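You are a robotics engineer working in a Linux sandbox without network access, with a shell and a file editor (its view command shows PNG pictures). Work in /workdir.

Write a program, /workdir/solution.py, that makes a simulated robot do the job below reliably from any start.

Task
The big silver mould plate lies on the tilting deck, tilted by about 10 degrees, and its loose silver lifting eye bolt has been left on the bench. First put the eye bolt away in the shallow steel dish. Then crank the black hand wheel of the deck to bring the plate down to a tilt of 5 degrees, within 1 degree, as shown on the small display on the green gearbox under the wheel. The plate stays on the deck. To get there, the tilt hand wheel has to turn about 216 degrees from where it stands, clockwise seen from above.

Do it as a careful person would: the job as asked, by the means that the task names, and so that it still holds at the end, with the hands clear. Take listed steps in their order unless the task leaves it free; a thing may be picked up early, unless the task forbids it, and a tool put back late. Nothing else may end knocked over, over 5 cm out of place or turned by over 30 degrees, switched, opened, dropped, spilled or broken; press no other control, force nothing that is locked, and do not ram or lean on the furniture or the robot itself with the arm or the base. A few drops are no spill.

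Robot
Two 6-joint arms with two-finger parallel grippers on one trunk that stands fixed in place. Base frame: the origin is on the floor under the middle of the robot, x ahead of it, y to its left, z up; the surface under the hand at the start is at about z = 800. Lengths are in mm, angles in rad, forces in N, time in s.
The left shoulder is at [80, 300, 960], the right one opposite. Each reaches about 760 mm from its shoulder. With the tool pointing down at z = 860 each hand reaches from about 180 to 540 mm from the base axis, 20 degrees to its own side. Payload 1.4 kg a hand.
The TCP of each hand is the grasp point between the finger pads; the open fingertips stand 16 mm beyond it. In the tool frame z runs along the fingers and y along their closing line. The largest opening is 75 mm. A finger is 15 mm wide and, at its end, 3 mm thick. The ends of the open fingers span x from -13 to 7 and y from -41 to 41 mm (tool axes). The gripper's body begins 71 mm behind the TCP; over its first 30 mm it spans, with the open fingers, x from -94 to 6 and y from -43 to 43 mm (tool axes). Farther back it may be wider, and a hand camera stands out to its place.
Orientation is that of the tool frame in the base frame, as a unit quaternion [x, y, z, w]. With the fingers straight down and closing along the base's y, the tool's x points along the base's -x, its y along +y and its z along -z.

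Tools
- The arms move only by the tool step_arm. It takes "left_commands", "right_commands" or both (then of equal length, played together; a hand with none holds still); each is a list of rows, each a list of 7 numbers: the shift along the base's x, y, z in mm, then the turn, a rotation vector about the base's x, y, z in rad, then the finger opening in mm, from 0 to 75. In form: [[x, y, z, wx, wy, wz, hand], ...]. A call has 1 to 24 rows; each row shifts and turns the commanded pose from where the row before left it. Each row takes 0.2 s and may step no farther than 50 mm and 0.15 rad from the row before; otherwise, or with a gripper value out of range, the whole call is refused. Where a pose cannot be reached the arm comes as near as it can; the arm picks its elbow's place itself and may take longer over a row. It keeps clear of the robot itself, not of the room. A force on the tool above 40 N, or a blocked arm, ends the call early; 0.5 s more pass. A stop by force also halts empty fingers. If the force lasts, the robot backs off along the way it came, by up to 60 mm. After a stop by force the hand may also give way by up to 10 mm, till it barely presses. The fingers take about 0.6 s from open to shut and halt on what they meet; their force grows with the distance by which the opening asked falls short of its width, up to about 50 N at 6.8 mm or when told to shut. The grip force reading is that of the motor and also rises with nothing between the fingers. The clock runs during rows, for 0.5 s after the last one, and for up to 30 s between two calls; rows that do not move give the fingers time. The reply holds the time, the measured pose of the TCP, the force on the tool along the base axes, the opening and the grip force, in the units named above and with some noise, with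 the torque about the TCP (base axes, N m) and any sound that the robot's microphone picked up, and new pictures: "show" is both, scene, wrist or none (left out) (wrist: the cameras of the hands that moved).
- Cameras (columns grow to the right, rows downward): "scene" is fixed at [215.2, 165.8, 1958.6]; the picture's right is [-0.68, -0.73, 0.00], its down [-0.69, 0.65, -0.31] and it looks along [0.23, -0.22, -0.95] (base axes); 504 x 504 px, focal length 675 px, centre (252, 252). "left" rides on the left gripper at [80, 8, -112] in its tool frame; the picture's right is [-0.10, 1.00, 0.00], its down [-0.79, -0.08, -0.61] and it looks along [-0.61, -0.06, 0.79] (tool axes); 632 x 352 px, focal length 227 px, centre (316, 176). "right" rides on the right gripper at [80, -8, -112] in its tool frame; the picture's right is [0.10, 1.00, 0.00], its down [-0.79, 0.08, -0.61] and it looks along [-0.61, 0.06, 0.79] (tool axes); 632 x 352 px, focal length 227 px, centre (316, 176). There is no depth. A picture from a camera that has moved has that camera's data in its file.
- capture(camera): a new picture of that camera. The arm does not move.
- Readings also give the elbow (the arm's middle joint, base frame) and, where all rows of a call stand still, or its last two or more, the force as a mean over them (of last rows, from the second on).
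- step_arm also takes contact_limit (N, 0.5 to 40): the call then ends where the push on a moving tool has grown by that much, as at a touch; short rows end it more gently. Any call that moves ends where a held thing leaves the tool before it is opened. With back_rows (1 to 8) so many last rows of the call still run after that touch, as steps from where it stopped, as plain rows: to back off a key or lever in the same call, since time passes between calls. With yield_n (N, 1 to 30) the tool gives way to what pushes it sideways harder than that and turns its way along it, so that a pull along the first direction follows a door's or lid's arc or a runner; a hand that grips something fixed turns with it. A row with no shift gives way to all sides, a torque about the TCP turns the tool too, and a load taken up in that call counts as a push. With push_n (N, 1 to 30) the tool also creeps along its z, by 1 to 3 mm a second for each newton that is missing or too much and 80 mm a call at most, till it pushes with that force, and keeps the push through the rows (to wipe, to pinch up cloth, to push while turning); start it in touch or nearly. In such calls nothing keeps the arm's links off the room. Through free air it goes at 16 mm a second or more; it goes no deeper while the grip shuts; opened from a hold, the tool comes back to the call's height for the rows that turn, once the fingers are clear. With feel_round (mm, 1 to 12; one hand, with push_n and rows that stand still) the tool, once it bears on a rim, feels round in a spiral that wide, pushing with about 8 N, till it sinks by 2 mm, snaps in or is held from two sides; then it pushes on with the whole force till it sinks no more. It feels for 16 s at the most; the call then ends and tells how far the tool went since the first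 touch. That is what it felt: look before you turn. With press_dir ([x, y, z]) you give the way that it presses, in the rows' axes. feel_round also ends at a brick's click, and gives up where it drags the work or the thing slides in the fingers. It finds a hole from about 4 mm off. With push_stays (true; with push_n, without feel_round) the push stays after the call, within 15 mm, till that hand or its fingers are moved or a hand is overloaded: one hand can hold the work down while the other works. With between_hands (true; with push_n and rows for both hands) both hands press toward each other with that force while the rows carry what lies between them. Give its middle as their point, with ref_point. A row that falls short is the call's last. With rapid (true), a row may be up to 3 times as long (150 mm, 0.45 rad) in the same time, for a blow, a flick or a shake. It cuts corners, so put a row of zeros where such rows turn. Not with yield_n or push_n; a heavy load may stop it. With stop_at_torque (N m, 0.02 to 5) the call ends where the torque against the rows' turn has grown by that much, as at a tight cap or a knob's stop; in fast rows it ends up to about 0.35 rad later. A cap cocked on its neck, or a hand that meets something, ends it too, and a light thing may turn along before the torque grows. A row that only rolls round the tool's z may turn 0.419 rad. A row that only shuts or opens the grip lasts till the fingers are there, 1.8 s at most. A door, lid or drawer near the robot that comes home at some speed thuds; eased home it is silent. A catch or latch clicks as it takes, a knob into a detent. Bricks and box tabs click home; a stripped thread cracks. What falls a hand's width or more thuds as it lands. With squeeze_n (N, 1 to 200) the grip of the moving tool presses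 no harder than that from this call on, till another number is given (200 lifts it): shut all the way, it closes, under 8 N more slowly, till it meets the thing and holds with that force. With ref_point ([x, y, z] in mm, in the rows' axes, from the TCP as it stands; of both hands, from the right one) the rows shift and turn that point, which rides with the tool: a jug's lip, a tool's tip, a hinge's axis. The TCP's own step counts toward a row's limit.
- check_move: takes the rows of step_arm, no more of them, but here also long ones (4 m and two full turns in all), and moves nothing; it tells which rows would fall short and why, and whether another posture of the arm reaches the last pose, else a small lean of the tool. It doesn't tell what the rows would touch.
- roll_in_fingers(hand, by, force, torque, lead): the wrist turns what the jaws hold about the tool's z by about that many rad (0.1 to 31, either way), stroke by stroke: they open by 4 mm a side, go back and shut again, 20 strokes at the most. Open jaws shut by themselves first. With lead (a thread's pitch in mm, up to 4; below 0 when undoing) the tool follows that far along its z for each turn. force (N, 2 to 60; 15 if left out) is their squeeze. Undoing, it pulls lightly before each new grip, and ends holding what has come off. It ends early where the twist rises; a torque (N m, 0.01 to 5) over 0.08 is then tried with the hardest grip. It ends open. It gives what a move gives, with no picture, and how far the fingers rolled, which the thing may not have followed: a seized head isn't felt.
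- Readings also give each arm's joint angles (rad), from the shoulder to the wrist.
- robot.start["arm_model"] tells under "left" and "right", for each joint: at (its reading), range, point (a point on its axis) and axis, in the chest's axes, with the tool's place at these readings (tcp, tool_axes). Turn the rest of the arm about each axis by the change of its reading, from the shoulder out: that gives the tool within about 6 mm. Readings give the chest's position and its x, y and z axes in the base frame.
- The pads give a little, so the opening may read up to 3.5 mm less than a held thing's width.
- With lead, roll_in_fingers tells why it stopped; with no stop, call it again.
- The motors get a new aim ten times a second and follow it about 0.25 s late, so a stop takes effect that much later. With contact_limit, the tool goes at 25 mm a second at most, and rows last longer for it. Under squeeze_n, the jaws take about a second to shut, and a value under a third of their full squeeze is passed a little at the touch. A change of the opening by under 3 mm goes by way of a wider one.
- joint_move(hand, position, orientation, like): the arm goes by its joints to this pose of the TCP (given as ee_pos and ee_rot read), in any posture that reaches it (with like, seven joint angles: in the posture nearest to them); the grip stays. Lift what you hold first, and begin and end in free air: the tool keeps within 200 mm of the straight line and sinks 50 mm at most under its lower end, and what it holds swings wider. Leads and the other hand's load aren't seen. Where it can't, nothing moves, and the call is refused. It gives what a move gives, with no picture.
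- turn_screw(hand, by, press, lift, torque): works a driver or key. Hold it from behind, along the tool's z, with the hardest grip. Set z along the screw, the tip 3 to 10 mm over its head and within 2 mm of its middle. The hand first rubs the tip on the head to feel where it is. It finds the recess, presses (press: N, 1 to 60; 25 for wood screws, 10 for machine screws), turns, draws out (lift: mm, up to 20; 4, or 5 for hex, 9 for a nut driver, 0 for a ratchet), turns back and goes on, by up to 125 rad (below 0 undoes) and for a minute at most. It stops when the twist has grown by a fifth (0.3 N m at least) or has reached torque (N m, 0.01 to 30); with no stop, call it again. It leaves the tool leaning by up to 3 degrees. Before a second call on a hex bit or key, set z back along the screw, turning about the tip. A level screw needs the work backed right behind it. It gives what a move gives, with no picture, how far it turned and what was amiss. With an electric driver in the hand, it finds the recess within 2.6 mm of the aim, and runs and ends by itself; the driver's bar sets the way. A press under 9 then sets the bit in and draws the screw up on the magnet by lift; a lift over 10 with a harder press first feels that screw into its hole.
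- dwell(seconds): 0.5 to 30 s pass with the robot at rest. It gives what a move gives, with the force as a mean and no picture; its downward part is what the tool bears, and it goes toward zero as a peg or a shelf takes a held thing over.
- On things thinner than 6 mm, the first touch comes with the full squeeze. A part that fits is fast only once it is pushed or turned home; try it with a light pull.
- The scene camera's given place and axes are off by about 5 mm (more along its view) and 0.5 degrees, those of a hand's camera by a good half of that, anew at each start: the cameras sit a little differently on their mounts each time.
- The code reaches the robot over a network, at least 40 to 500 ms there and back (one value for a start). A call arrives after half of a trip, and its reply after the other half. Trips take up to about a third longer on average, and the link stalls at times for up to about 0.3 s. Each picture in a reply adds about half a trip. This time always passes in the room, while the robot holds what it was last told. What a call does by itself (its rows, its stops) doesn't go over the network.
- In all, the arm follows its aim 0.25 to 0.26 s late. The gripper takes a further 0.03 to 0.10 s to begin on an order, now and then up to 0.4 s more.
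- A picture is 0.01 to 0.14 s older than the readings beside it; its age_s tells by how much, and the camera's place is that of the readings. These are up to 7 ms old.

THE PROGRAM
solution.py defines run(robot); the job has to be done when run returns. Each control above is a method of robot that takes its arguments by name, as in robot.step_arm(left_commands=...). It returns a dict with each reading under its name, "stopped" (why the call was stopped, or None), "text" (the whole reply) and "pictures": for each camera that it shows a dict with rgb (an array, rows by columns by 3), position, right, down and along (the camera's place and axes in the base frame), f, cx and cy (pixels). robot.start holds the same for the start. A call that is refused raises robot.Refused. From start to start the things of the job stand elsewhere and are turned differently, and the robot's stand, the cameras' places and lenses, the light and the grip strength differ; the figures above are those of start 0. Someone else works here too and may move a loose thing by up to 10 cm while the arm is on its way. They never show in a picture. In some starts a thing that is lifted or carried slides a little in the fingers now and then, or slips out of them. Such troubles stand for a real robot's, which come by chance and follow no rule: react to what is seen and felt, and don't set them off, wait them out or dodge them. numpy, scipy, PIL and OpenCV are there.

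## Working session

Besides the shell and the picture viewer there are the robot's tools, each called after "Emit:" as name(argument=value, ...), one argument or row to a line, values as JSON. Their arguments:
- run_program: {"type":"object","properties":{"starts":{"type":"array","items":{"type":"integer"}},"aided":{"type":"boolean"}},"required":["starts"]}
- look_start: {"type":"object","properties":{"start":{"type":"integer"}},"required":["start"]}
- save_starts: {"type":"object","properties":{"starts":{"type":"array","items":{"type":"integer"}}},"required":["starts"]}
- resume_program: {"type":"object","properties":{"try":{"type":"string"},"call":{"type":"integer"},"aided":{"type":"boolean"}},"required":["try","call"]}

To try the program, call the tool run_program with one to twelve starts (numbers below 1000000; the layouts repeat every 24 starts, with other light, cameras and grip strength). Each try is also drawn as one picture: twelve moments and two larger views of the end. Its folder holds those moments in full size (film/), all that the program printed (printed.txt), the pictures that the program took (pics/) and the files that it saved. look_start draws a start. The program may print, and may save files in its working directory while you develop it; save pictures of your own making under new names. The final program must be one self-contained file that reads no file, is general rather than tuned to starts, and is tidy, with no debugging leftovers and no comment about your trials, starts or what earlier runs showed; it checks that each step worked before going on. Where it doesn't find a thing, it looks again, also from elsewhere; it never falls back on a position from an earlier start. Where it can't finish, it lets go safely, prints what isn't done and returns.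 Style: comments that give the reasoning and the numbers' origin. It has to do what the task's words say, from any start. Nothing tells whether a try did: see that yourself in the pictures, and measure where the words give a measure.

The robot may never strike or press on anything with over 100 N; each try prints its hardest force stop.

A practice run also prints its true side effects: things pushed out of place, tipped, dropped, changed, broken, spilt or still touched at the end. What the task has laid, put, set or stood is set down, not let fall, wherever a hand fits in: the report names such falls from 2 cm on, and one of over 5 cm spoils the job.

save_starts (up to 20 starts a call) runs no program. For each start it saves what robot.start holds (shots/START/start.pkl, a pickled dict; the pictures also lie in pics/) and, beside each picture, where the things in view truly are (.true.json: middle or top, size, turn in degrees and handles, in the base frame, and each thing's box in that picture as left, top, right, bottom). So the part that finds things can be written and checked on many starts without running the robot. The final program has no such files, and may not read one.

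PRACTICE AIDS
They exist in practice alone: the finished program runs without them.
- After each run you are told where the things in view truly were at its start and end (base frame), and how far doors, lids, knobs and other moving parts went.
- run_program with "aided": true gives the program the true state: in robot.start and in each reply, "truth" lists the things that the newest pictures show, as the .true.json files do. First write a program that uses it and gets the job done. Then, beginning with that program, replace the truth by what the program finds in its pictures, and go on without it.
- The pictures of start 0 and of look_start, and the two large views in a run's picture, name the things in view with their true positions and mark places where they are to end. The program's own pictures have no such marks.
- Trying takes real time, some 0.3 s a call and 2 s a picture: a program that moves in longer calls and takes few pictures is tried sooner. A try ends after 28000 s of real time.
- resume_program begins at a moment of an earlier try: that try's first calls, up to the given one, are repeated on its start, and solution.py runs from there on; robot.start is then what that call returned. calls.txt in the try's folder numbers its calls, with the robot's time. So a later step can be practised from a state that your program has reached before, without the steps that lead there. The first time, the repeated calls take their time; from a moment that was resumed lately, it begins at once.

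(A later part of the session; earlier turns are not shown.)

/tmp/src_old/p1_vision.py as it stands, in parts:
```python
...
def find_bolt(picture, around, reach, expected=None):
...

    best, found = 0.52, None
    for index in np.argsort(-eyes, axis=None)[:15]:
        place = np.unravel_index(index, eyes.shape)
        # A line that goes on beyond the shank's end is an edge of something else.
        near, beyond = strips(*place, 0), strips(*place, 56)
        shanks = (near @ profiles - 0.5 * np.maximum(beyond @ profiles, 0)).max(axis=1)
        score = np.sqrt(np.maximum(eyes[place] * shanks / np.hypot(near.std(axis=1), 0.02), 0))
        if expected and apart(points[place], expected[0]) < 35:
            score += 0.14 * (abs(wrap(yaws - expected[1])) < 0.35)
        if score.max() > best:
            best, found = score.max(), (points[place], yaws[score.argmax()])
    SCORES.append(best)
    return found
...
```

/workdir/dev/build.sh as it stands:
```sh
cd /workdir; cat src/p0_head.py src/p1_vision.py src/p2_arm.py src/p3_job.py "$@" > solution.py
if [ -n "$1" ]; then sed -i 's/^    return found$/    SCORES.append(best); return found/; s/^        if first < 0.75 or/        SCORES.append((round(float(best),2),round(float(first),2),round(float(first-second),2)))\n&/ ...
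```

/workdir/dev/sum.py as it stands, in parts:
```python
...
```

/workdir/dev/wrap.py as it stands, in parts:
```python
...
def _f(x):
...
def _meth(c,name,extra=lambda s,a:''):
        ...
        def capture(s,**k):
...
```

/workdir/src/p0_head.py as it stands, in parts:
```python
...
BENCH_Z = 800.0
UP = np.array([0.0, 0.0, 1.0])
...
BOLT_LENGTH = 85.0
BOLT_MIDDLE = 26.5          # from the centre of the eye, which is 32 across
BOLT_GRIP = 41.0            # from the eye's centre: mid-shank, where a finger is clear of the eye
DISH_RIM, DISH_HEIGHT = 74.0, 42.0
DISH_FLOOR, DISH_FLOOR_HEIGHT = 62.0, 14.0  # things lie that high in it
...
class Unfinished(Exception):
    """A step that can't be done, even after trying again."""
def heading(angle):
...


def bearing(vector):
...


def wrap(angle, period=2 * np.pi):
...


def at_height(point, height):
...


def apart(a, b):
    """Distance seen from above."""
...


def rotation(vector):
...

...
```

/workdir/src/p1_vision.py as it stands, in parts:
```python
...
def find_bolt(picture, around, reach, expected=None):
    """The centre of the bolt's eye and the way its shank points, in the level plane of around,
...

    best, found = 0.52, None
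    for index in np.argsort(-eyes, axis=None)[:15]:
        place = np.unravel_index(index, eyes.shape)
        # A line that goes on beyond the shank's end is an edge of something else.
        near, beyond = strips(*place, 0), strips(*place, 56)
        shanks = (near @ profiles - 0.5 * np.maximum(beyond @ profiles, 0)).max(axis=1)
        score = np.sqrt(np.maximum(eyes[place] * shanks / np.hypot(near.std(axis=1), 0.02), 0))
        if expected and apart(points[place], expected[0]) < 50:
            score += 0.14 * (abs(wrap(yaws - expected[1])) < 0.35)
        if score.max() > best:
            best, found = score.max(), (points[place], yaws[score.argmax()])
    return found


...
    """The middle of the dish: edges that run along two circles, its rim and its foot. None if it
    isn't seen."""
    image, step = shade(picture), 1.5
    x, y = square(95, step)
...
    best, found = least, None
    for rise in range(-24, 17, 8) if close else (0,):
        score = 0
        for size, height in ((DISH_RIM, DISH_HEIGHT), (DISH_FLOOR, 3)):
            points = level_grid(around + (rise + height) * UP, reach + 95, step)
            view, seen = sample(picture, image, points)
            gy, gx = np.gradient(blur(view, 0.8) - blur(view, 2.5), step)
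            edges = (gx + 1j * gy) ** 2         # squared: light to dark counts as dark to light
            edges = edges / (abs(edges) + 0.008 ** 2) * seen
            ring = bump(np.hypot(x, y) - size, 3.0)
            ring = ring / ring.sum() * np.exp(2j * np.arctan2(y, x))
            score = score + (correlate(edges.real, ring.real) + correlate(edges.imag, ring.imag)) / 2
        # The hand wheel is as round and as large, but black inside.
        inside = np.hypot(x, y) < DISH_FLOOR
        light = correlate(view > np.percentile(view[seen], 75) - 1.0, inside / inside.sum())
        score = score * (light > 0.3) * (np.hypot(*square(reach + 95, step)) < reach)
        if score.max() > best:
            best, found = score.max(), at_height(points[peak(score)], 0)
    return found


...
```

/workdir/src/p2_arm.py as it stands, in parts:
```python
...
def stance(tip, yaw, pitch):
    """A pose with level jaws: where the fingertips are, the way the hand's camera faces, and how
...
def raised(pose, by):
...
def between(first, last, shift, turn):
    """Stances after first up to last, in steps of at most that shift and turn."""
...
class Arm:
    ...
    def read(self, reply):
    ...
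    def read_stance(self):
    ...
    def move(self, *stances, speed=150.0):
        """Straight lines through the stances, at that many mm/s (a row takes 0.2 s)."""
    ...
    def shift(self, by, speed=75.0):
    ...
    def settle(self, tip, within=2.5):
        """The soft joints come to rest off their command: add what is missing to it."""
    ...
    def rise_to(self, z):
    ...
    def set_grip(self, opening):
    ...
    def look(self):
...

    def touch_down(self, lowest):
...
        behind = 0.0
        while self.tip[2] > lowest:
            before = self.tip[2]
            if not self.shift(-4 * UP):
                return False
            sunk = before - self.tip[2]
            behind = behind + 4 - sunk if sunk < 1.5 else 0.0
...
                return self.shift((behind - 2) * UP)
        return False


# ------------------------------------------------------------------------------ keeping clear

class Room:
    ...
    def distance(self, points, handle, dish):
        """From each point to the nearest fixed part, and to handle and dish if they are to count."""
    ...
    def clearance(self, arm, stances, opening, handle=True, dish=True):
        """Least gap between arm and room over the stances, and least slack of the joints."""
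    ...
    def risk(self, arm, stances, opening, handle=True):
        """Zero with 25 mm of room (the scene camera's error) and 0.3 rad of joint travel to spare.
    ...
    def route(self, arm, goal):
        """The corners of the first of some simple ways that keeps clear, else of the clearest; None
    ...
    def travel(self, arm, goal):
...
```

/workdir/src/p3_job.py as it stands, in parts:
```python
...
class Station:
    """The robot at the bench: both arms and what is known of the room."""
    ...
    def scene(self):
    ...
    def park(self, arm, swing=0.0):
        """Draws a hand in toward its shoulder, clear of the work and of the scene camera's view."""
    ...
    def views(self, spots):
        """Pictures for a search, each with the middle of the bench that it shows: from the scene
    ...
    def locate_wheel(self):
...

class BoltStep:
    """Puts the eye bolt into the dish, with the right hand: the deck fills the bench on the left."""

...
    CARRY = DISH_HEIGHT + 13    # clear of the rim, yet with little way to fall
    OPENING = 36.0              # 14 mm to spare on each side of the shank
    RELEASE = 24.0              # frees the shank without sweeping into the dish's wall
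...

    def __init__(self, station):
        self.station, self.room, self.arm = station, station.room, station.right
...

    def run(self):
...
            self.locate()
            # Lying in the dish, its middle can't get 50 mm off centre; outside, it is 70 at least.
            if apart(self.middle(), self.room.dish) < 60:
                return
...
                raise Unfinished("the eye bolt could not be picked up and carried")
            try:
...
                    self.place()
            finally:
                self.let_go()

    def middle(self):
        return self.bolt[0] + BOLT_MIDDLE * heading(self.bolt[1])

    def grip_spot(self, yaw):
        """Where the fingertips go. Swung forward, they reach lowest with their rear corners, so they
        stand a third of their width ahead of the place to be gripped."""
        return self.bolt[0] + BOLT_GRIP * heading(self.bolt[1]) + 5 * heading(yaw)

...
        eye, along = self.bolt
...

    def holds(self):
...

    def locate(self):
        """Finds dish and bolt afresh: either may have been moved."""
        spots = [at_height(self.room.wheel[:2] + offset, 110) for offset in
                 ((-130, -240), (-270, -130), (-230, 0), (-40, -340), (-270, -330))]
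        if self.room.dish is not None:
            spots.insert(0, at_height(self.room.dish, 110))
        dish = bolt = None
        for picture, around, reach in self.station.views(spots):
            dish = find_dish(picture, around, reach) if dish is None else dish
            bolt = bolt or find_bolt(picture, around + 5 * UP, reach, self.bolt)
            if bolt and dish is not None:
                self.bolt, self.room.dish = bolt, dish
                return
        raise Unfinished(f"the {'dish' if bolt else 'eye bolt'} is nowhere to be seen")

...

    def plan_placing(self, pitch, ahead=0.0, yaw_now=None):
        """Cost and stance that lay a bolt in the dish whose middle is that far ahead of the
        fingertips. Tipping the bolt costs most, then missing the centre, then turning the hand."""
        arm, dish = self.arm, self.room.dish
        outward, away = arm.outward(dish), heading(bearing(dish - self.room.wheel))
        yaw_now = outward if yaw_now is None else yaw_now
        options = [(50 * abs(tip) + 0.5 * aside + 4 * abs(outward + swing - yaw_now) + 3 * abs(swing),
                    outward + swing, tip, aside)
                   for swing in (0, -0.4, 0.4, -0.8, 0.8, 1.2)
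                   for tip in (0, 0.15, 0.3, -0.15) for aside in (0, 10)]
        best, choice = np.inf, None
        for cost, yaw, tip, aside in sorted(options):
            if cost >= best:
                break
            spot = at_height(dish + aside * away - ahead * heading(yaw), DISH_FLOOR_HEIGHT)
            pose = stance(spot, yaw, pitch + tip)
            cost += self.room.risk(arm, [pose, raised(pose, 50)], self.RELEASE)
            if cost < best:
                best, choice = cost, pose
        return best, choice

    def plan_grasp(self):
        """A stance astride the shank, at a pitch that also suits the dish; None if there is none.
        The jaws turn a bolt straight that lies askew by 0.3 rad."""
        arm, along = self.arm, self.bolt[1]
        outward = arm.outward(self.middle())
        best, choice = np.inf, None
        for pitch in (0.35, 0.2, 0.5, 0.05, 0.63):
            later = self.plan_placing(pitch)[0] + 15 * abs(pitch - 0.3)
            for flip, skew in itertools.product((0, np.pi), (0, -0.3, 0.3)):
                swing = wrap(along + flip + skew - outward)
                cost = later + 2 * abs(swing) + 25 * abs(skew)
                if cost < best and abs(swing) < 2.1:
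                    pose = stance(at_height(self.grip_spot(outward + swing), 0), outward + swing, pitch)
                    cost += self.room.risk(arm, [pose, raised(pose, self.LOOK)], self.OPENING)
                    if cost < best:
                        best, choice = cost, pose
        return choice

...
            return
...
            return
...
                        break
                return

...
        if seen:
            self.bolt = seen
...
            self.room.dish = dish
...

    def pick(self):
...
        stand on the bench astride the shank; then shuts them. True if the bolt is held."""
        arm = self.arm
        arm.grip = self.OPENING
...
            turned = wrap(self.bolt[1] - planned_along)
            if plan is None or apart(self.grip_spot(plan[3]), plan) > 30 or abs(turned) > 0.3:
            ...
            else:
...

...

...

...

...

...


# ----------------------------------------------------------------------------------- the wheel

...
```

View /workdir/view/a.png

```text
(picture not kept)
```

```bash
cd /workdir && grep -h " pick True" runs/0{19,21,23}_*/trace.txt | awk '{print $4}' | sort | uniq -c | tr '\n' ' '; python - <<'E'
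def rep(a,b):
    global p
    assert p.count(a)==1,(p.count(a),a)
    p=p.replace(a,b)
p=open('src/p1_vision.py').read()
rep('def find_dish(picture, around, reach):','def find_dish(picture, around, reach, least=0.35):')
rep('''    # Close up, the fingers hide a part of it, and an error in the camera's height changes its size.
    close = picture["position"][2] < BENCH_Z + 500
    best, found = 0.27 if close else 0.35, None
''','''    close = picture["position"][2] < BENCH_Z + 500      # an error in height then changes its size
    best, found = least, None
''')
rep('expected[0]) < 35','expected[0]) < 50')
open('src/p1_vision.py','w').write(p)

p=open('src/p2_arm.py').read()
a=p.index('    def touch_down'); b=p.index('# ------------------------------------------------------------------------------ keeping clear')
p=p[:a]+'''    def touch_down(self, lowest):
        """Sinks in 4 mm steps to a touch, then takes the command back to it. Joint friction can make
        the tool stay behind, and it can feign a force; only a touch does both. The farther behind,
        the less force is asked for. False if nothing was met above lowest."""
        behind = 0.0
        while self.tip[2] > lowest:
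            before = self.tip[2]
            if not self.shift(-4 * UP):
                return False
            sunk = before - self.tip[2]
            behind = behind + 4 - sunk if sunk < 1.5 else 0.0
            if behind > 2.5 and self.force[2] > 7.5 - 0.35 * behind:
                return self.shift((behind - 2) * UP)
        return False


'''+p[b:]
open('src/p2_arm.py','w').write(p)

p=open('src/p3_job.py').read()
a=p.index('class BoltStep'); b=p.index('# ----------------------------------------------------------------------------------- the wheel')
p=p[:a]+'''class BoltStep:
    """Puts the eye bolt into the dish, with the right hand: the deck fills the bench on the left."""

    LOOK, HOVER = 60.0, 22.0    # fingertips over the bench at the first and last look from above
    CARRY = DISH_HEIGHT + 13    # clear of the rim, yet with little way to fall
    OPENING = 36.0              # 14 mm to spare on each side of the shank
    RELEASE = 24.0              # frees the shank without sweeping into the dish's wall
    SHANK = 5.0, 10.0           # openings that mean the 8 mm shank is between the soft pads

    def __init__(self, station):
        self.station, self.room, self.arm = station, station.room, station.right
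        self.bolt = None            # its eye and the way its shank points, as last seen or laid
        self.bench = BENCH_Z + 6    # by the readings, which miss the arm's sag; a touch corrects it
        self.room_made = False

    def run(self):
        for attempts_left in reversed(range(10)):
            self.locate()
            # Lying in the dish, its middle can't get 50 mm off centre; outside, it is 70 at least.
            if apart(self.middle(), self.room.dish) < 60:
                return
            if not attempts_left:
                raise Unfinished("the eye bolt could not be picked up and carried")
            try:
                if self.finger_room() < 20 and not self.room_made:      # a finger flares by 18 mm
                    self.make_room()
                elif self.pick():
                    self.place()
            finally:
                self.let_go()

    def middle(self):
        return self.bolt[0] + BOLT_MIDDLE * heading(self.bolt[1])

    def grip_spot(self, yaw):
        """Where the fingertips go. Swung forward, they reach lowest with their rear corners, so they
        stand a third of their width ahead of the place to be gripped."""
        return self.bolt[0] + BOLT_GRIP * heading(self.bolt[1]) + 5 * heading(yaw)

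    def finger_room(self):
        """How far outside the dish's rim the nearer fingertip would come down beside the shank."""
        eye, along = self.bolt
        return min(apart(eye + BOLT_GRIP * heading(along) + self.OPENING / 2 * heading(along + side),
                         self.room.dish) for side in (-np.pi / 2, np.pi / 2)) - DISH_RIM

    def holds(self):
        return self.SHANK[0] < self.arm.opening < self.SHANK[1]

    def locate(self):
        """Finds dish and bolt afresh: either may have been moved."""
        spots = [at_height(self.room.wheel[:2] + offset, 110) for offset in
                 ((-130, -240), (-270, -130), (-230, 0), (-40, -340), (-270, -330))]
        if self.room.dish is not None:
            spots.insert(0, at_height(self.room.dish, 110))
        dish = bolt = None
        for picture, around, reach in self.station.views(spots):
            dish = find_dish(picture, around, reach) if dish is None else dish
            bolt = bolt or find_bolt(picture, around + 5 * UP, reach, self.bolt)
            if bolt and dish is not None:
                self.bolt, self.room.dish = bolt, dish
                return
        raise Unfinished(f"the {'dish' if bolt else 'eye bolt'} is nowhere to be seen")

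    def dish_below(self):
        """The dish, seen from over it. The fingers hide a part, so a fainter sight is enough."""
        return find_dish(self.arm.look(), np.r_[self.room.dish[:2], self.bench], 130, least=0.27)

    def plan_placing(self, pitch, ahead=0.0, yaw_now=None):
        """Cost and stance that lay a bolt in the dish whose middle is that far ahead of the
        fingertips. Tipping the bolt costs most, then missing the centre, then turning the hand."""
        arm, dish = self.arm, self.room.dish
        outward, away = arm.outward(dish), heading(bearing(dish - self.room.wheel))
        yaw_now = outward if yaw_now is None else yaw_now
        options = [(50 * abs(tip) + 0.5 * aside + 4 * abs(outward + swing - yaw_now) + 3 * abs(swing),
                    outward + swing, tip, aside)
                   for swing in (0, -0.4, 0.4, -0.8, 0.8, 1.2)
                   for tip in (0, 0.15, 0.3, -0.15) for aside in (0, 10)]
        best, choice = np.inf, None
        for cost, yaw, tip, aside in sorted(options):
            if cost >= best:
                break
            spot = at_height(dish + aside * away - ahead * heading(yaw), DISH_FLOOR_HEIGHT)
            pose = stance(spot, yaw, pitch + tip)
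            cost += self.room.risk(arm, [pose, raised(pose, 50)], self.RELEASE)
            if cost < best:
                best, choice = cost, pose
        return best, choice

    def plan_grasp(self):
        """A stance astride the shank, at a pitch that also suits the dish; None if there is none.
        The jaws turn a bolt straight that lies askew by 0.3 rad."""
        arm, along = self.arm, self.bolt[1]
        outward = arm.outward(self.middle())
        best, choice = np.inf, None
        for pitch in (0.35, 0.2, 0.5, 0.05, 0.63):
            later = self.plan_placing(pitch)[0] + 15 * abs(pitch - 0.3)
            for flip, skew in itertools.product((0, np.pi), (0, -0.3, 0.3)):
                swing = wrap(along + flip + skew - outward)
                cost = later + 2 * abs(swing) + 25 * abs(skew)
                if cost < best and abs(swing) < 2.1:
                    pose = stance(at_height(self.grip_spot(outward + swing), 0), outward + swing, pitch)
                    cost += self.room.risk(arm, [pose, raised(pose, self.LOOK)], self.OPENING)
                    if cost < best:
                        best, choice = cost, pose
        return choice

    def make_room(self):
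        """The dish stands too near the bolt for a finger to get in between. Shut fingers, dipped into
        it, draw it away by 35 mm at most, and only once: it has to stay within 5 cm of its place."""
        arm, room = self.arm, self.room
        by = min(35, 35 - self.finger_room())
        away = bearing(room.dish - self.grip_spot(self.bolt[1]))
        pose = self.plan_placing(0.35)[1]
        arm.grip = 0
        if pose is None or not room.travel(arm, raised(pose, self.LOOK - DISH_FLOOR_HEIGHT + 6)):
            return
        dish = self.dish_below()
        if dish is None or apart(dish, room.dish) > 50:
            return
        self.room_made = True
        dipped = np.r_[dish[:2], self.bench + (DISH_FLOOR_HEIGHT + DISH_HEIGHT) / 2]
        for way in map(heading, away + np.array([0, 0.5, -0.5, 1.0, -1.0])):
            end = dipped + (DISH_RIM - 14 + by) * way       # less the wall and half a finger
            if (room.distance(np.array([dish + by * way]), False, False)[0] > DISH_RIM
                    and room.clearance(arm, [stance(end, *pose[3:])], 0, dish=False)[0] > 5):
                for target in (np.r_[dish[:2], arm.tip[2]], dipped, end, dipped + by * way):
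                    if not (arm.shift(target - arm.tip, speed=50) and arm.settle(target, 4)):
                        break
                return

    def sight_bolt(self):
        """Looks at the bench round the fingers. False if the bolt isn't seen."""
        picture, around = self.arm.look(), np.r_[self.arm.tip[:2], self.bench]
        seen = find_bolt(picture, around + 5 * UP, 160, self.bolt)
        dish = find_dish(picture, around, 170)
        if seen:
            self.bolt = seen
        if dish is not None:
            self.room.dish = dish
        self.crowded = dish is not None and self.finger_room() < 6
        return seen is not None

    def pick(self):
        """Closes in and looks by turns, since bolt or dish may be moved meanwhile, till the fingertips
        stand on the bench astride the shank; then shuts them. True if the bolt is held."""
        arm = self.arm
        arm.grip = self.OPENING
        plan, planned_along, height = None, 0.0, self.LOOK
        for step in range(14):
            turned = wrap(self.bolt[1] - planned_along)
            if plan is None or apart(self.grip_spot(plan[3]), plan) > 30 or abs(turned) > 0.3:
                plan, planned_along, height = self.plan_grasp(), self.bolt[1], self.LOOK
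                if plan is None and step == 0:
                    raise Unfinished("the eye bolt lies where the hand can't get at it")
                arrived = (plan is not None and arm.rise_to(self.bench + height)
                           and self.room.travel(arm, raised(plan, self.bench - BENCH_Z + height)))
            else:
                arrived = self.close_in(plan[3] + turned, plan[4], height)
            if not arrived:
                return False
            seen = self.sight_bolt()
            if not seen and height > 0:     # from higher up, the fingers hide other places
                height = self.LOOK
                seen = arm.shift((self.bench + height + 35 - arm.tip[2]) * UP) and self.sight_bolt()
                if not seen:
                    return False
            if self.crowded:
                return False
            miss = rotation(-self.bolt[1] * UP) @ (self.grip_spot(arm.pose[3]) - arm.tip)
            # On the bench the fingers may hide the bolt: then shutting them will tell.
            if height == 0 and (not seen or (abs(miss[0]) < 9 and abs(miss[1]) < 8)):
                arm.set_grip(0)
                return self.holds() and abs(arm.tip[2] - self.bench) < 6
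            height = self.HOVER if height == self.LOOK or apart(miss, (0, 0)) > 18 else 0
        return False

    def close_in(self, yaw, pitch, height):
        """To that height over the grip spot; at 0, down to a touch. The hand moves sideways no
        lower than 12 mm, where the fingertips pass over the bolt."""
        arm = self.arm
        target = np.r_[self.grip_spot(yaw)[:2], self.bench + max(height, 12)]
        if not (arm.rise_to(self.bench + 18)
                and arm.move(stance(arm.pose[:3] + target - arm.tip, yaw, pitch), speed=75)
                and arm.settle(target)):
            return False
        if height > 0:
            return True
        if not arm.touch_down(BENCH_Z - 20) or arm.tip[2] > BENCH_Z + 25:
            return False
        self.bench = arm.tip[2]
        return True

    def lift(self):
        """Up to carrying height. Where there is room it slants away from the robot, so that a bolt
        that slips falls on the bench and not over its front edge."""
        arm, here = self.arm, self.arm.read_stance()
        for inward in (40, 20, 0):
            rise = np.array([inward, 0, self.CARRY])
            if inward == 0 or (apart(self.middle() + 0.8 * rise, self.room.dish) > DISH_RIM + 50
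                               and self.room.risk(arm, [here + [*rise, 0, 0]], arm.opening) < 10):
                return arm.shift(rise) and self.holds()

    def carry(self, goal):
        """To the goal's height and over to it in short legs, each of which makes up for what the arm
        has sagged or risen. False if the bolt is lost or something is in the way."""
        arm = self.arm
        above = np.r_[arm.tip[:2], goal[2]]
        if not (arm.settle(above, 4) and self.holds()):
            return False
        corners = self.room.route(arm, goal)
        if corners is None:
            return False
        for first, last in zip([arm.read_stance(), *corners], corners):
            for leg in between(first, last, 70, 0.4):
                if not (arm.move(raised(leg, arm.pose[2] - arm.tip[2]), speed=120) and self.holds()):
                    return False
        return arm.settle(goal[:3], 4) and self.holds()

    def place(self):
        """Carries the bolt over the dish, makes sure that the dish is still there, and lowers the
        bolt till it rests on the floor."""
        arm = self.arm
        yaw, pitch = arm.pose[3:]
        ahead = (self.middle() - arm.tip) @ heading(yaw)
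        flip = np.pi * (np.cos(self.bolt[1] - yaw) < 0)
        if not self.lift():
            return
        lifted = stance(np.r_[arm.tip[:2], self.bench + self.CARRY], yaw, pitch)
        seen_from_above = False
        for _ in range(7):
            plan = self.plan_placing(pitch, ahead, arm.pose[3])[1]
            if plan is None:
                break
            tipped = plan[4] - pitch        # one end of the bolt then hangs lower
            plan[2] = lifted[2] + BOLT_LENGTH / 2 * abs(tipped) - ahead * tipped
            if not self.carry(plan):
                return
            dish = self.dish_below()
            if dish is None and not seen_from_above:
                # Back to where it came from, so that the scene camera has a free view.
                if not self.carry(lifted):
                    return
                dish = find_dish(self.station.scene(), self.room.dish, 150)
                if dish is None:
                    return
                self.room.dish, seen_from_above = dish, True
            elif dish is not None and apart(dish, self.room.dish) > 8:
                self.room.dish = dish
            elif not (arm.touch_down(self.bench - 20) and self.holds()):
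                return
            elif arm.tip[2] - self.bench < (DISH_FLOOR_HEIGHT + DISH_HEIGHT) / 2:   # not on the rim
                along = arm.pose[3] + flip
                self.bolt = arm.tip + ahead * heading(arm.pose[3]) - BOLT_MIDDLE * heading(along), along
                arm.set_grip(self.RELEASE)
                return
            else:
                seen_from_above = False
                arm.rise_to(plan[2] + 10)
        self.carry(lifted)      # over free bench, where it can be set down

    def let_go(self):
        """Opens the hand, but only once what it still holds rests on something, and lifts it."""
        arm = self.arm
        if arm.grip == 0:
            if arm.opening > 2:
                arm.touch_down(BENCH_Z - 20)
            arm.set_grip(self.RELEASE)
        arm.rise_to(self.bench + self.LOOK + 15)


'''+p[b:]
rep('''        self.room_made = False

''','''        self.crowded = self.room_made = False

''')
rep('''        """Looks at the bench round the fingers. False if the bolt isn't seen."""''','''        """Looks at the bench round the fingers, and notes if a fingertip would come down on the
        dish. False if the bolt isn't seen."""''')
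open('src/p3_job.py','w').write(p)
E
cat >> dev/wrap.py <<'E'
_meth(BoltStep,'make_room',lambda s,a:_f([s.arm.tip])); _meth(BoltStep,'lift',lambda s,a:_f([s.arm.tip,s.arm.opening])); _meth(BoltStep,'finger_room')
E
sh dev/build.sh dev/wrap.py && python -c "import solution" && rm -f trace.txt
```

```text
      1 (5.90       3 (6.00       2 (6.10       3 (6.20       4 (6.30       8 (6.40       6 (6.50       2 (6.60       2 (6.70 
```

Emit:
run_program(
  starts=[19,0,3,5,6,22],
  aided=true,
)

```text
start 19: the program ran to its end; ended at 155 s after 98 calls; force stops 0; side effects: none; picture: runs/024_start19/film.png
truly, at the start (base frame, mm): eye bolt middle [340.0, -47.0, 804.0], turned -4.0 degrees; steel parts dish middle [380.0, -219.0, 821.0], turned -18.0 degrees; tilt hand wheel middle [596.0, 5.0, 1021.0], turned to 455.7 degrees (shut 0.0, open 2160.0)
truly, at the end (base frame, mm): eye bolt middle [412.0, -159.0, 818.0], turned -1.0 degrees; steel parts dish middle [394.0, -161.0, 821.0], turned -16.0 degrees; tilt hand wheel middle [600.0, 24.0, 1021.0], turned to 240.1 degrees (shut 0.0, open 2160.0)
truly, parts that move: tilt hand wheel turns from 0 (shut) to 2160 (open) degrees: 455.7 at the start, 240.1 to 455.7 on the way, 240.1 at the end
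The eye bolt lies in the dish.
The display shows 5.0 degrees.

start 0: the program ran to its end; ended at 145 s after 107 calls; force stops 0; side effects: none; picture: runs/024_start0/film.png
truly, at the start (base frame, mm): eye bolt middle [334.0, -109.0, 804.0], turned -83.0 degrees; steel parts dish middle [587.0, -233.0, 821.0], turned -14.0 degrees; tilt hand wheel middle [546.0, 55.0, 1021.0], turned to 455.7 degrees (shut 0.0, open 2160.0); tilting deck middle [769.0, 530.0, 889.0], turned to 9.5 degrees (shut 0.0, open 45.0)
truly, at the end (base frame, mm): eye bolt middle [592.0, -227.0, 818.0], turned -128.0 degrees; steel parts dish middle [587.0, -233.0, 821.0], turned -14.0 degrees; tilt hand wheel middle [550.0, 74.0, 1021.0], turned to 238.8 degrees (shut 0.0, open 2160.0)
truly, parts that move: tilt hand wheel turns from 0 (shut) to 2160 (open) degrees: 455.7 at the start, 238.8 to 455.7 on the way, 238.8 at the end; tilting deck turns from 0 (shut) to 45 (open) degrees: 9.5 at the start, 9.5 to 9.5 on the way, 9.5 at the end
The eye bolt lies in the dish.
The display shows 5.0 degrees.

start 3: the program ran to its end; ended at 181 s after 110 calls; force stops 0; side effects: none; picture: runs/024_start3/film.png
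truly, at the start (base frame, mm): eye bolt middle [273.0, 19.0, 804.0], turned 146.0 degrees; steel parts dish middle [573.0, -127.0, 821.0], turned 78.0 degrees; tilt hand wheel middle [546.0, 105.0, 1021.0], turned to 455.7 degrees (shut 0.0, open 2160.0)
truly, at the end (base frame, mm): eye bolt middle [582.0, -110.0, 818.0], turned 44.0 degrees; steel parts dish middle [573.0, -127.0, 821.0], turned 78.0 degrees; tilt hand wheel middle [550.0, 124.0, 1021.0], turned to 239.9 degrees (shut 0.0, open 2160.0)
truly, parts that move: tilt hand wheel turns from 0 (shut) to 2160 (open) degrees: 455.7 at the start, 239.9 to 455.7 on the way, 239.9 at the end
The eye bolt lies in the dish.
The display shows 5.0 degrees.

start 5: the program ran to its end; ended at 136 s after 98 calls; force stops 0; side effects: none; picture: runs/024_start5/film.png
truly, at the start (base frame, mm): eye bolt middle [266.0, 21.0, 804.0], turned -127.0 degrees; steel parts dish middle [438.0, -22.0, 821.0], turned -13.0 degrees; tilt hand wheel middle [546.0, 105.0, 1021.0], turned to 455.7 degrees (shut 0.0, open 2160.0)
truly, at the end (base frame, mm): eye bolt middle [442.0, -20.0, 818.0], turned -144.0 degrees; steel parts dish middle [438.0, -22.0, 821.0], turned -13.0 degrees; tilt hand wheel middle [550.0, 124.0, 1021.0], turned to 240.7 degrees (shut 0.0, open 2160.0)
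truly, parts that move: tilt hand wheel turns from 0 (shut) to 2160 (open) degrees: 455.7 at the start, 240.7 to 455.7 on the way, 240.7 at the end
The eye bolt lies in the dish.
The display shows 5.0 degrees.

start 6: the program ran to its end; ended at 134 s after 85 calls; force stops 0; side effects: none; picture: runs/024_start6/film.png
truly, at the start (base frame, mm): eye bolt middle [282.0, -63.0, 804.0], turned -4.0 degrees; steel parts dish middle [425.0, -65.0, 821.0], turned 95.0 degrees; tilt hand wheel middle [596.0, 55.0, 1021.0], turned to 455.7 degrees (shut 0.0, open 2160.0)
truly, at the end (base frame, mm): eye bolt middle [431.0, -63.0, 818.0], turned -8.0 degrees; steel parts dish middle [425.0, -65.0, 821.0], turned 95.0 degrees; tilt hand wheel middle [600.0, 74.0, 1021.0], turned to 239.2 degrees (shut 0.0, open 2160.0)
truly, parts that move: tilt hand wheel turns from 0 (shut) to 2160 (open) degrees: 455.7 at the start, 239.2 to 455.7 on the way, 239.2 at the end
The eye bolt lies in the dish.
The display shows 5.0 degrees.

start 22: the program ran to its end; ended at 163 s after 102 calls; force stops 0; side effects: none; picture: runs/024_start22/film.png
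truly, at the start (base frame, mm): eye bolt middle [340.0, -45.0, 804.0], turned -140.0 degrees; steel parts dish middle [548.0, -304.0, 821.0], turned 81.0 degrees; tilt hand wheel middle [646.0, 5.0, 1021.0], turned to 455.7 degrees (shut 0.0, open 2160.0)
truly, at the end (base frame, mm): eye bolt middle [567.0, -302.0, 818.0], turned -158.0 degrees; steel parts dish middle [548.0, -304.0, 821.0], turned 81.0 degrees; tilt hand wheel middle [650.0, 24.0, 1021.0], turned to 237.8 degrees (shut 0.0, open 2160.0)
truly, parts that move: tilt hand wheel turns from 0 (shut) to 2160 (open) degrees: 455.7 at the start, 237.8 to 455.7 on the way, 237.8 at the end
The eye bolt lies in the dish.
The display shows 5.0 degrees.
```

```bash
cd /workdir && python dev/sum.py 'runs/024_*' | cut -c1-230; sed -n 1,32p runs/024_start19/trace.txt | cut -c1-150; grep -h -A1 " lift " runs/024_*/trace.txt | cut -c1-130
```

```text
024_start0 bolt scene 0.79/3 hand 0.52/6 dish scene 0.57/3 hand 0.35/7 handle 0.95/8 touch 2 strokes llll ['-1.41', '-0.98', '-1.05', '-0.28'] read ['9.50', '5.00']
          8.7     find_dish hand None score (0.35) true ((587.00 -233.00 821.00))
         11.3     find_bolt hand None score (0.52) true ((371.00 -64.00 804.00) -59.00)
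         11.3     find_dish hand None score (0.35) true ((587.00 -233.00 821.00))
         13.6     find_dish hand None score (0.35) true ((587.00 -233.00 821.00))
         16.3     find_dish hand None score (0.35) true ((587.00 -233.00 821.00))
         19.0     find_dish hand None score (0.35) true ((587.00 -233.00 821.00))
         27.4     find_dish hand None score (0.35) true ((587.00 -233.00 821.00))
024_start19 bolt scene 0.77/3 hand 0.93/3 dish scene 0.61/3 hand 0.35/5 handle 0.95/8 touch 2 strokes llll ['-1.26', '-1.14', '-1.04', '-0.32'] read ['9.50', '5.00']
         18.4     find_dish hand None score (0.35) true ((394.00 -161.00 821.00))
024_start22 bolt scene 0.76/3 hand 0.64/3 dish scene 0.61/3 hand 0.35/4 handle 0.94/8 touch 2 strokes rrll ['-1.20', '-1.14', '-0.98', '-0.43'] read ['9.50', '5.00']
          8.5     find_dish hand None score (0.35) true ((548.00 -304.00 821.00))
         11.8     find_dish hand None score (0.35) true ((548.00 -304.00 821.00))
         19.7     find_dish hand None score (0.35) true ((548.00 -304.00 821.00))
024_start3 bolt scene 0.85/3 hand 0.89/3 dish scene 0.56/3 hand 0.29/8 handle 0.96/6 touch 2 strokes lll ['-1.42', '-1.16', '-1.14'] read ['9.50', '5.00']
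         12.0     find_dish hand None score (0.35) true ((573.00 -127.00 821.00))
         18.3     find_dish hand None score (0.35) true ((573.00 -127.00 821.00))
         29.4     find_dish hand None score (0.35) true ((573.00 -127.00 821.00))
024_start5 bolt scene 0.82/3 hand 0.52/7 dish scene 0.58/3 hand 0.35/9 handle 0.94/6 touch 2 strokes lll ['-1.45', '-1.13', '-1.17'] read ['9.50', '5.00']
          8.0     find_dish hand None score (0.35) true ((438.00 -22.00 821.00))
         10.2     find_dish hand None score (0.35) true ((438.00 -22.00 821.00))
         13.1     find_bolt hand None score (0.52) true ((277.00 93.00 804.00) -129.00)
         13.1     find_dish hand None score (0.35) true ((438.00 -22.00 821.00))
         18.2     find_dish hand None score (0.35) true ((438.00 -22.00 821.00))
         20.9     find_dish hand None score (0.35) true ((438.00 -22.00 821.00))
         25.5     find_bolt hand None score (0.52) true ((277.00 93.00 804.00) -129.00)
         25.5     find_dish hand None score (0.35) true ((438.00 -22.00 821.00))
024_start6 bolt scene 0.75/3 hand 0.89/4 dish scene 0.57/3 hand 0.35/6 handle 0.94/6 touch 2 strokes lll ['-1.43', '-1.12', '-1.20'] read ['9.50', '5.00']
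          8.3     find_dish hand None score (0.35) true ((425.00 -65.00 821.00))
         10.7     find_dish hand None score (0.35) true ((425.00 -65.00 821.00))
         14.0     find_dish hand None score (0.35) true ((425.00 -65.00 821.00))
         19.9     find_dish hand None score (0.35) true ((425.00 -65.00 821.00))
   3.5     find_wheel scene ([ 593.5    8.5 1028. ] [ 600.  -52. 1087.]) score () true (455.70)
   3.5     find_dish scene [ 381. -232.  800.] score (0.62) true ((380.00 -219.00 821.00))
   3.5     find_bolt scene ([311. -54. 805.] 6.21) score (0.77) true ((340.00 -47.00 804.00) -4.00)
   3.5 finger_room 86.09 
   3.5 plan_grasp [356.9 -57.2 800.   -0.1   0.3] 
   8.4     find_bolt hand ([311.7 -34.  811. ] 6.21) score (0.93) true ((340.00 -47.00 804.00) -4.00)
   8.4     find_dish hand [ 396.7 -150.5  800. ] score (0.59) true ((394.00 -161.00 821.00))
   8.4 finger_room 31.89 
  10.7     find_bolt hand ([308.2 -35.9 811. ] 6.25) score (0.98) true ((340.00 -47.00 804.00) -4.00)
  10.7     find_dish hand [ 403.2 -175.9  800. ] score (0.44) true ((394.00 -161.00 821.00))
  10.7 finger_room 58.39 
  18.4 touch_down True ([354.  -35.  808.9] [-1.8 -2.6  3.5])
  18.4     find_bolt hand ([304.  -37.  813.9] 6.25) score (0.94) true ((340.00 -47.00 804.00) -4.00)
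  18.4     find_dish hand None score (0.35) true ((394.00 -161.00 821.00))
  20.9 pick True (6.10 [355.3 -33.7 808.6])
  22.6 lift True ([391.5 -37.5 855.6] 6.10)
  27.2 carry True ([ 427.8 -177.2  863.9   -0.1    0.3] [ 428.7 -177.9  864. ] 6.10)
  27.2     find_dish hand [ 403.2 -154.9  800. ] score (0.41) true ((394.00 -161.00 821.00))
  30.1 carry True ([ 427.8 -154.9  863.9    0.     0.3] [ 427.3 -155.2  865.3] 6.10)
  30.1     find_dish hand [ 400.2 -150.4  800. ] score (0.40) true ((394.00 -161.00 821.00))
  45.0 touch_down True ([ 432.2 -151.5  822.2] [-2.7 -1.6  3.2])
  50.8     find_dish scene [ 396.  -173.5  800. ] score (0.61) true ((394.00 -161.00 821.00))
  50.8     find_bolt scene ([ 386. -168.  805.] 0.00) score (0.98) true ((412.00 -159.00 818.00) -1.00)
  55.6     read_display hand 9.50 score ((0.84 0.93 0.19) (0.84 0.92 0.15)) true (455.70)
  55.6 plan_stroke (left [ 620.   -50.7 1058.8    0.     1.3] -1.30) 
  60.7     find_handle hand [ 594.2  -45.6 1090.2] score (0.96) true 
  65.1     find_handle hand [ 594.2  -44.9 1089.5] score (0.95) true 
  70.3 take_handle [ 594.2  -44.9 1089.5] 21.90
  76.3 stroke -1.26 (-1.30 8.00 [ 3.6 -0.3  2.8])
  80.0     find_wheel scene ([ 594.    8. 1028.] [ 538.5  -16.5 1087. ]) score () true (384.40)
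  80.0 measure_turn -1.26 
  80.0 plan_stroke (left [ 558.4  -12.4 1058.8    0.2    1.3] -1.18) 
  31.0 lift True ([415.9 -85.  848.5] 6.60)
  38.1 carry True ([ 582.2 -241.7  856.     0.9    0.3] [ 582.2 -240.7  857.8] 6.60)
--
  22.6 lift True ([391.5 -37.5 855.6] 6.10)
  27.2 carry True ([ 427.8 -177.2  863.9   -0.1    0.3] [ 428.7 -177.9  864. ] 6.10)
--
  23.7 lift True ([364.9 -55.1 851.8] 6.20)
  32.2 carry True ([ 560.8 -306.8  860.4    0.4    0.3] [ 558.7 -305.   861.6] 6.20)
--
  34.5 lift True ([301.2  12.4 855.8] 6.20)
  44.4 carry True ([ 577.9 -113.7  870.4    1.1    0.5] [ 575.4 -112.8  871.8] 6.20)
--
  29.2 lift True ([304.2  96.5 848.6] 6.10)
  34.3 carry True ([409.6 -13.8 867.9   0.7   0.6] [406.8 -15.1 867.7] 6.10)
--
  24.2 lift True ([320.6 -42.2 856.5] 6.50)
  29.8 carry True ([458.2 -70.  867.4  -0.2   0.3] [456.8 -69.5 868.3] 6.50)
```

View /workdir/runs/024_start19/film.png

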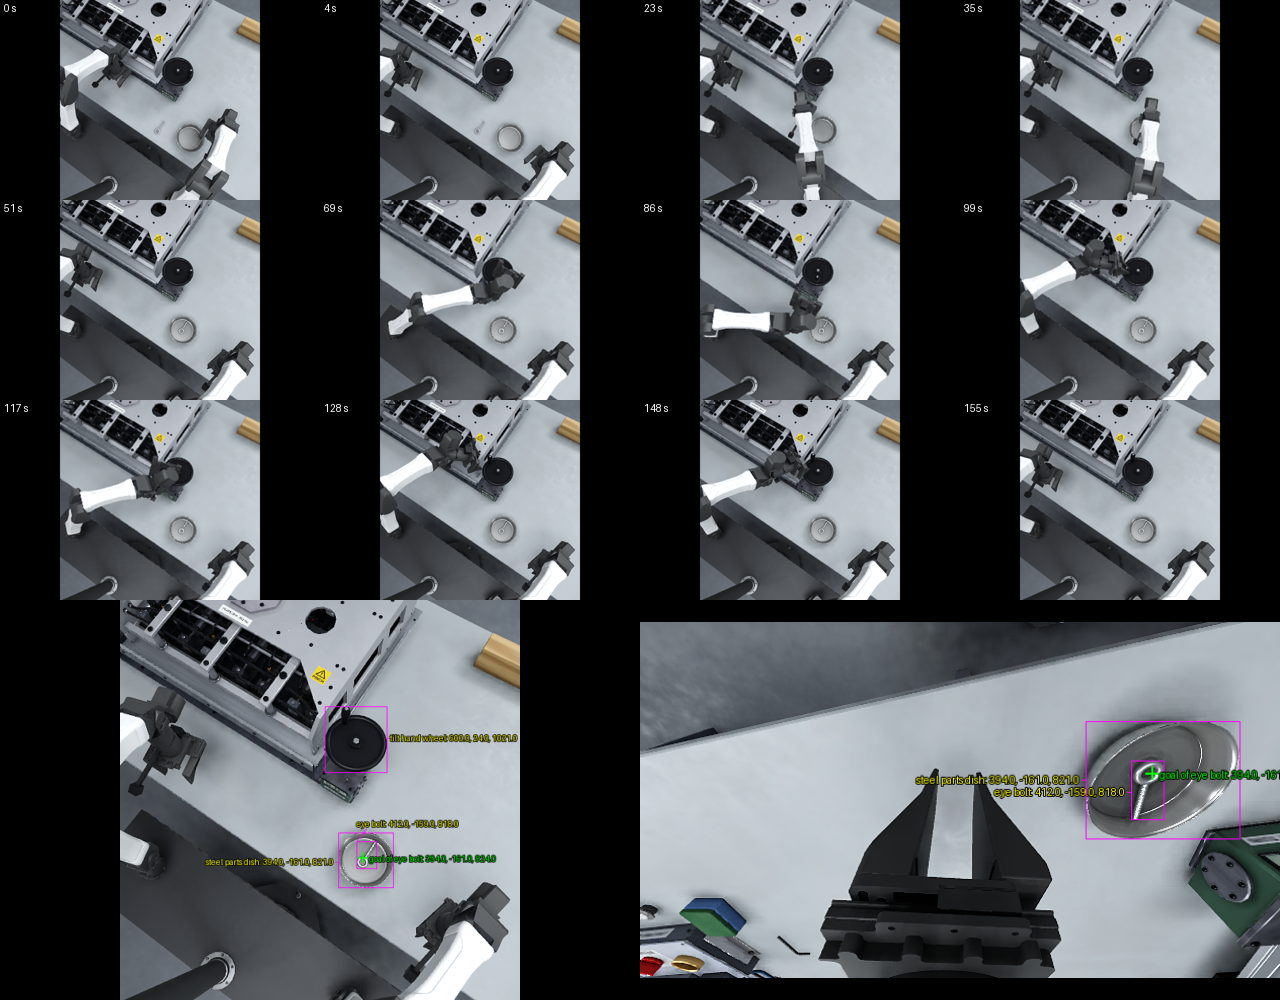

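```bash
cd /workdir && cat > dev/x1.py <<'E'
# staged test: drag the dish against the bolt, then do the bolt step
def run(robot):
    st=Station(robot); b=BoltStep(st); st.locate_wheel(); b.locate(); arm=st.right
    def T(n): return [t for t in robot.capture(camera='scene')['truth'] if t['name']==n]
    eye,along=b.bolt; g=eye+BOLT_GRIP*heading(along); d=st.room.dish
    side=heading(along+np.pi/2); side=side*np.sign(side@(d-g))
    want=at_height(g+80*side,0)
    pose=b.plan_placing(0.35)[1]; arm.grip=0
    st.room.travel(arm,raised(pose,52)); seen=b.dish_below(); want=want+seen-d
    way=heading(bearing(want-seen)); start=np.r_[seen[:2],834]
    for target in (np.r_[seen[:2],arm.tip[2]],start,np.r_[want[:2],834]+60*way,np.r_[want[:2],834]+30*way):
        arm.shift(target-arm.tip,speed=50); arm.settle(target,3)
    b.let_go(); st.park(arm)
    print('staged',[(t['name'][-4:],t['centre'],t['yaw'],t['tilt']) for t in T('eye bolt')+T('steel parts dish')])
    b.run()
E
sh dev/build.sh dev/x1.py dev/wrap.py
```

```text
(no output)
```

Emit:
run_program(
  starts=[20,21,11,4],
  aided=true,
)

```text
start 20: the program ran to its end; ended at 184 s after 149 calls; force stops 0; side effects: dish was pushed out of place; picture: runs/025_start20/film.png
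truly, at the start (base frame, mm): eye bolt middle [281.0, -106.0, 804.0], turned 118.0 degrees; steel parts dish middle [429.0, -69.0, 821.0], turned -161.0 degrees; tilt hand wheel middle [596.0, 5.0, 1021.0], turned to 455.7 degrees (shut 0.0, open 2160.0)
truly, at the end (base frame, mm): eye bolt middle [378.0, -27.0, 818.0], turned 108.0 degrees; steel parts dish middle [375.0, -30.0, 821.0], turned -142.0 degrees; tilt hand wheel middle [596.0, 5.0, 1021.0], turned to 455.7 degrees (shut 0.0, open 2160.0)
truly, parts that move: tilt hand wheel turns from 0 (shut) to 2160 (open) degrees: 455.7 at the start, 455.7 to 455.7 on the way, 455.7 at the end
staged [('bolt', [281.0, -106.0, 804.0], 118.0, 0), ('dish', [336.0, -59.0, 821.0], -164.0, 0)]
The right arm stopped in row 1 (right hand): the held thing left the tool; the commanded pose is now the measured one

start 21: the program ran to its end; ended at 87 s after 81 calls; force stops 0; side effects: dish was pushed out of place; picture: runs/025_start21/film.png
truly, at the start (base frame, mm): eye bolt middle [353.0, 28.0, 804.0], turned -156.0 degrees; steel parts dish middle [362.0, -132.0, 821.0], turned -50.0 degrees; tilt hand wheel middle [546.0, 105.0, 1021.0], turned to 455.7 degrees (shut 0.0, open 2160.0)
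truly, at the end (base frame, mm): eye bolt middle [395.0, -85.0, 818.0], turned -169.0 degrees; steel parts dish middle [386.0, -85.0, 821.0], turned -43.0 degrees; tilt hand wheel middle [546.0, 105.0, 1021.0], turned to 455.7 degrees (shut 0.0, open 2160.0)
truly, parts that move: tilt hand wheel turns from 0 (shut) to 2160 (open) degrees: 455.7 at the start, 455.7 to 455.7 on the way, 455.7 at the end
staged [('bolt', [353.0, 28.0, 804.0], -156.0, 0), ('dish', [377.0, -55.0, 821.0], -50.0, 0)]

start 11: the program ran to its end; ended at 84 s after 64 calls; force stops 0; side effects: dish was pushed out of place; picture: runs/025_start11/film.png
truly, at the start (base frame, mm): eye bolt middle [329.0, -96.0, 804.0], turned 26.0 degrees; steel parts dish middle [486.0, -135.0, 821.0], turned -70.0 degrees; tilt hand wheel middle [596.0, 55.0, 1021.0], turned to 455.7 degrees (shut 0.0, open 2160.0)
truly, at the end (base frame, mm): eye bolt middle [382.0, -212.0, 818.0], turned 16.0 degrees; steel parts dish middle [366.0, -220.0, 821.0], turned -69.0 degrees; tilt hand wheel middle [596.0, 55.0, 1021.0], turned to 455.7 degrees (shut 0.0, open 2160.0)
truly, parts that move: tilt hand wheel turns from 0 (shut) to 2160 (open) degrees: 455.7 at the start, 455.7 to 455.7 on the way, 455.7 at the end
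staged [('bolt', [329.0, -96.0, 804.0], 26.0, 0), ('dish', [365.0, -220.0, 821.0], -69.0, 0)]

start 4: the program ran to its end; ended at 88 s after 84 calls; force stops 0; side effects: dish was pushed out of place; picture: runs/025_start4/film.png
truly, at the start (base frame, mm): eye bolt middle [329.0, -8.0, 804.0], turned 30.0 degrees; steel parts dish middle [396.0, -162.0, 821.0], turned -86.0 degrees; tilt hand wheel middle [546.0, 55.0, 1021.0], turned to 455.7 degrees (shut 0.0, open 2160.0); tilting deck middle [769.0, 530.0, 889.0], turned to 9.5 degrees (shut 0.0, open 45.0)
truly, at the end (base frame, mm): eye bolt middle [406.0, -100.0, 818.0], turned 25.0 degrees; steel parts dish middle [394.0, -105.0, 821.0], turned -89.0 degrees; tilt hand wheel middle [546.0, 55.0, 1021.0], turned to 455.7 degrees (shut 0.0, open 2160.0)
truly, parts that move: tilt hand wheel turns from 0 (shut) to 2160 (open) degrees: 455.7 at the start, 455.7 to 455.7 on the way, 455.7 at the end; tilting deck turns from 0 (shut) to 45 (open) degrees: 9.5 at the start, 9.5 to 9.5 on the way, 9.5 at the end
staged [('bolt', [329.0, -8.0, 804.0], 30.0, 0), ('dish', [382.0, -83.0, 821.0], -86.0, 0)]
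```

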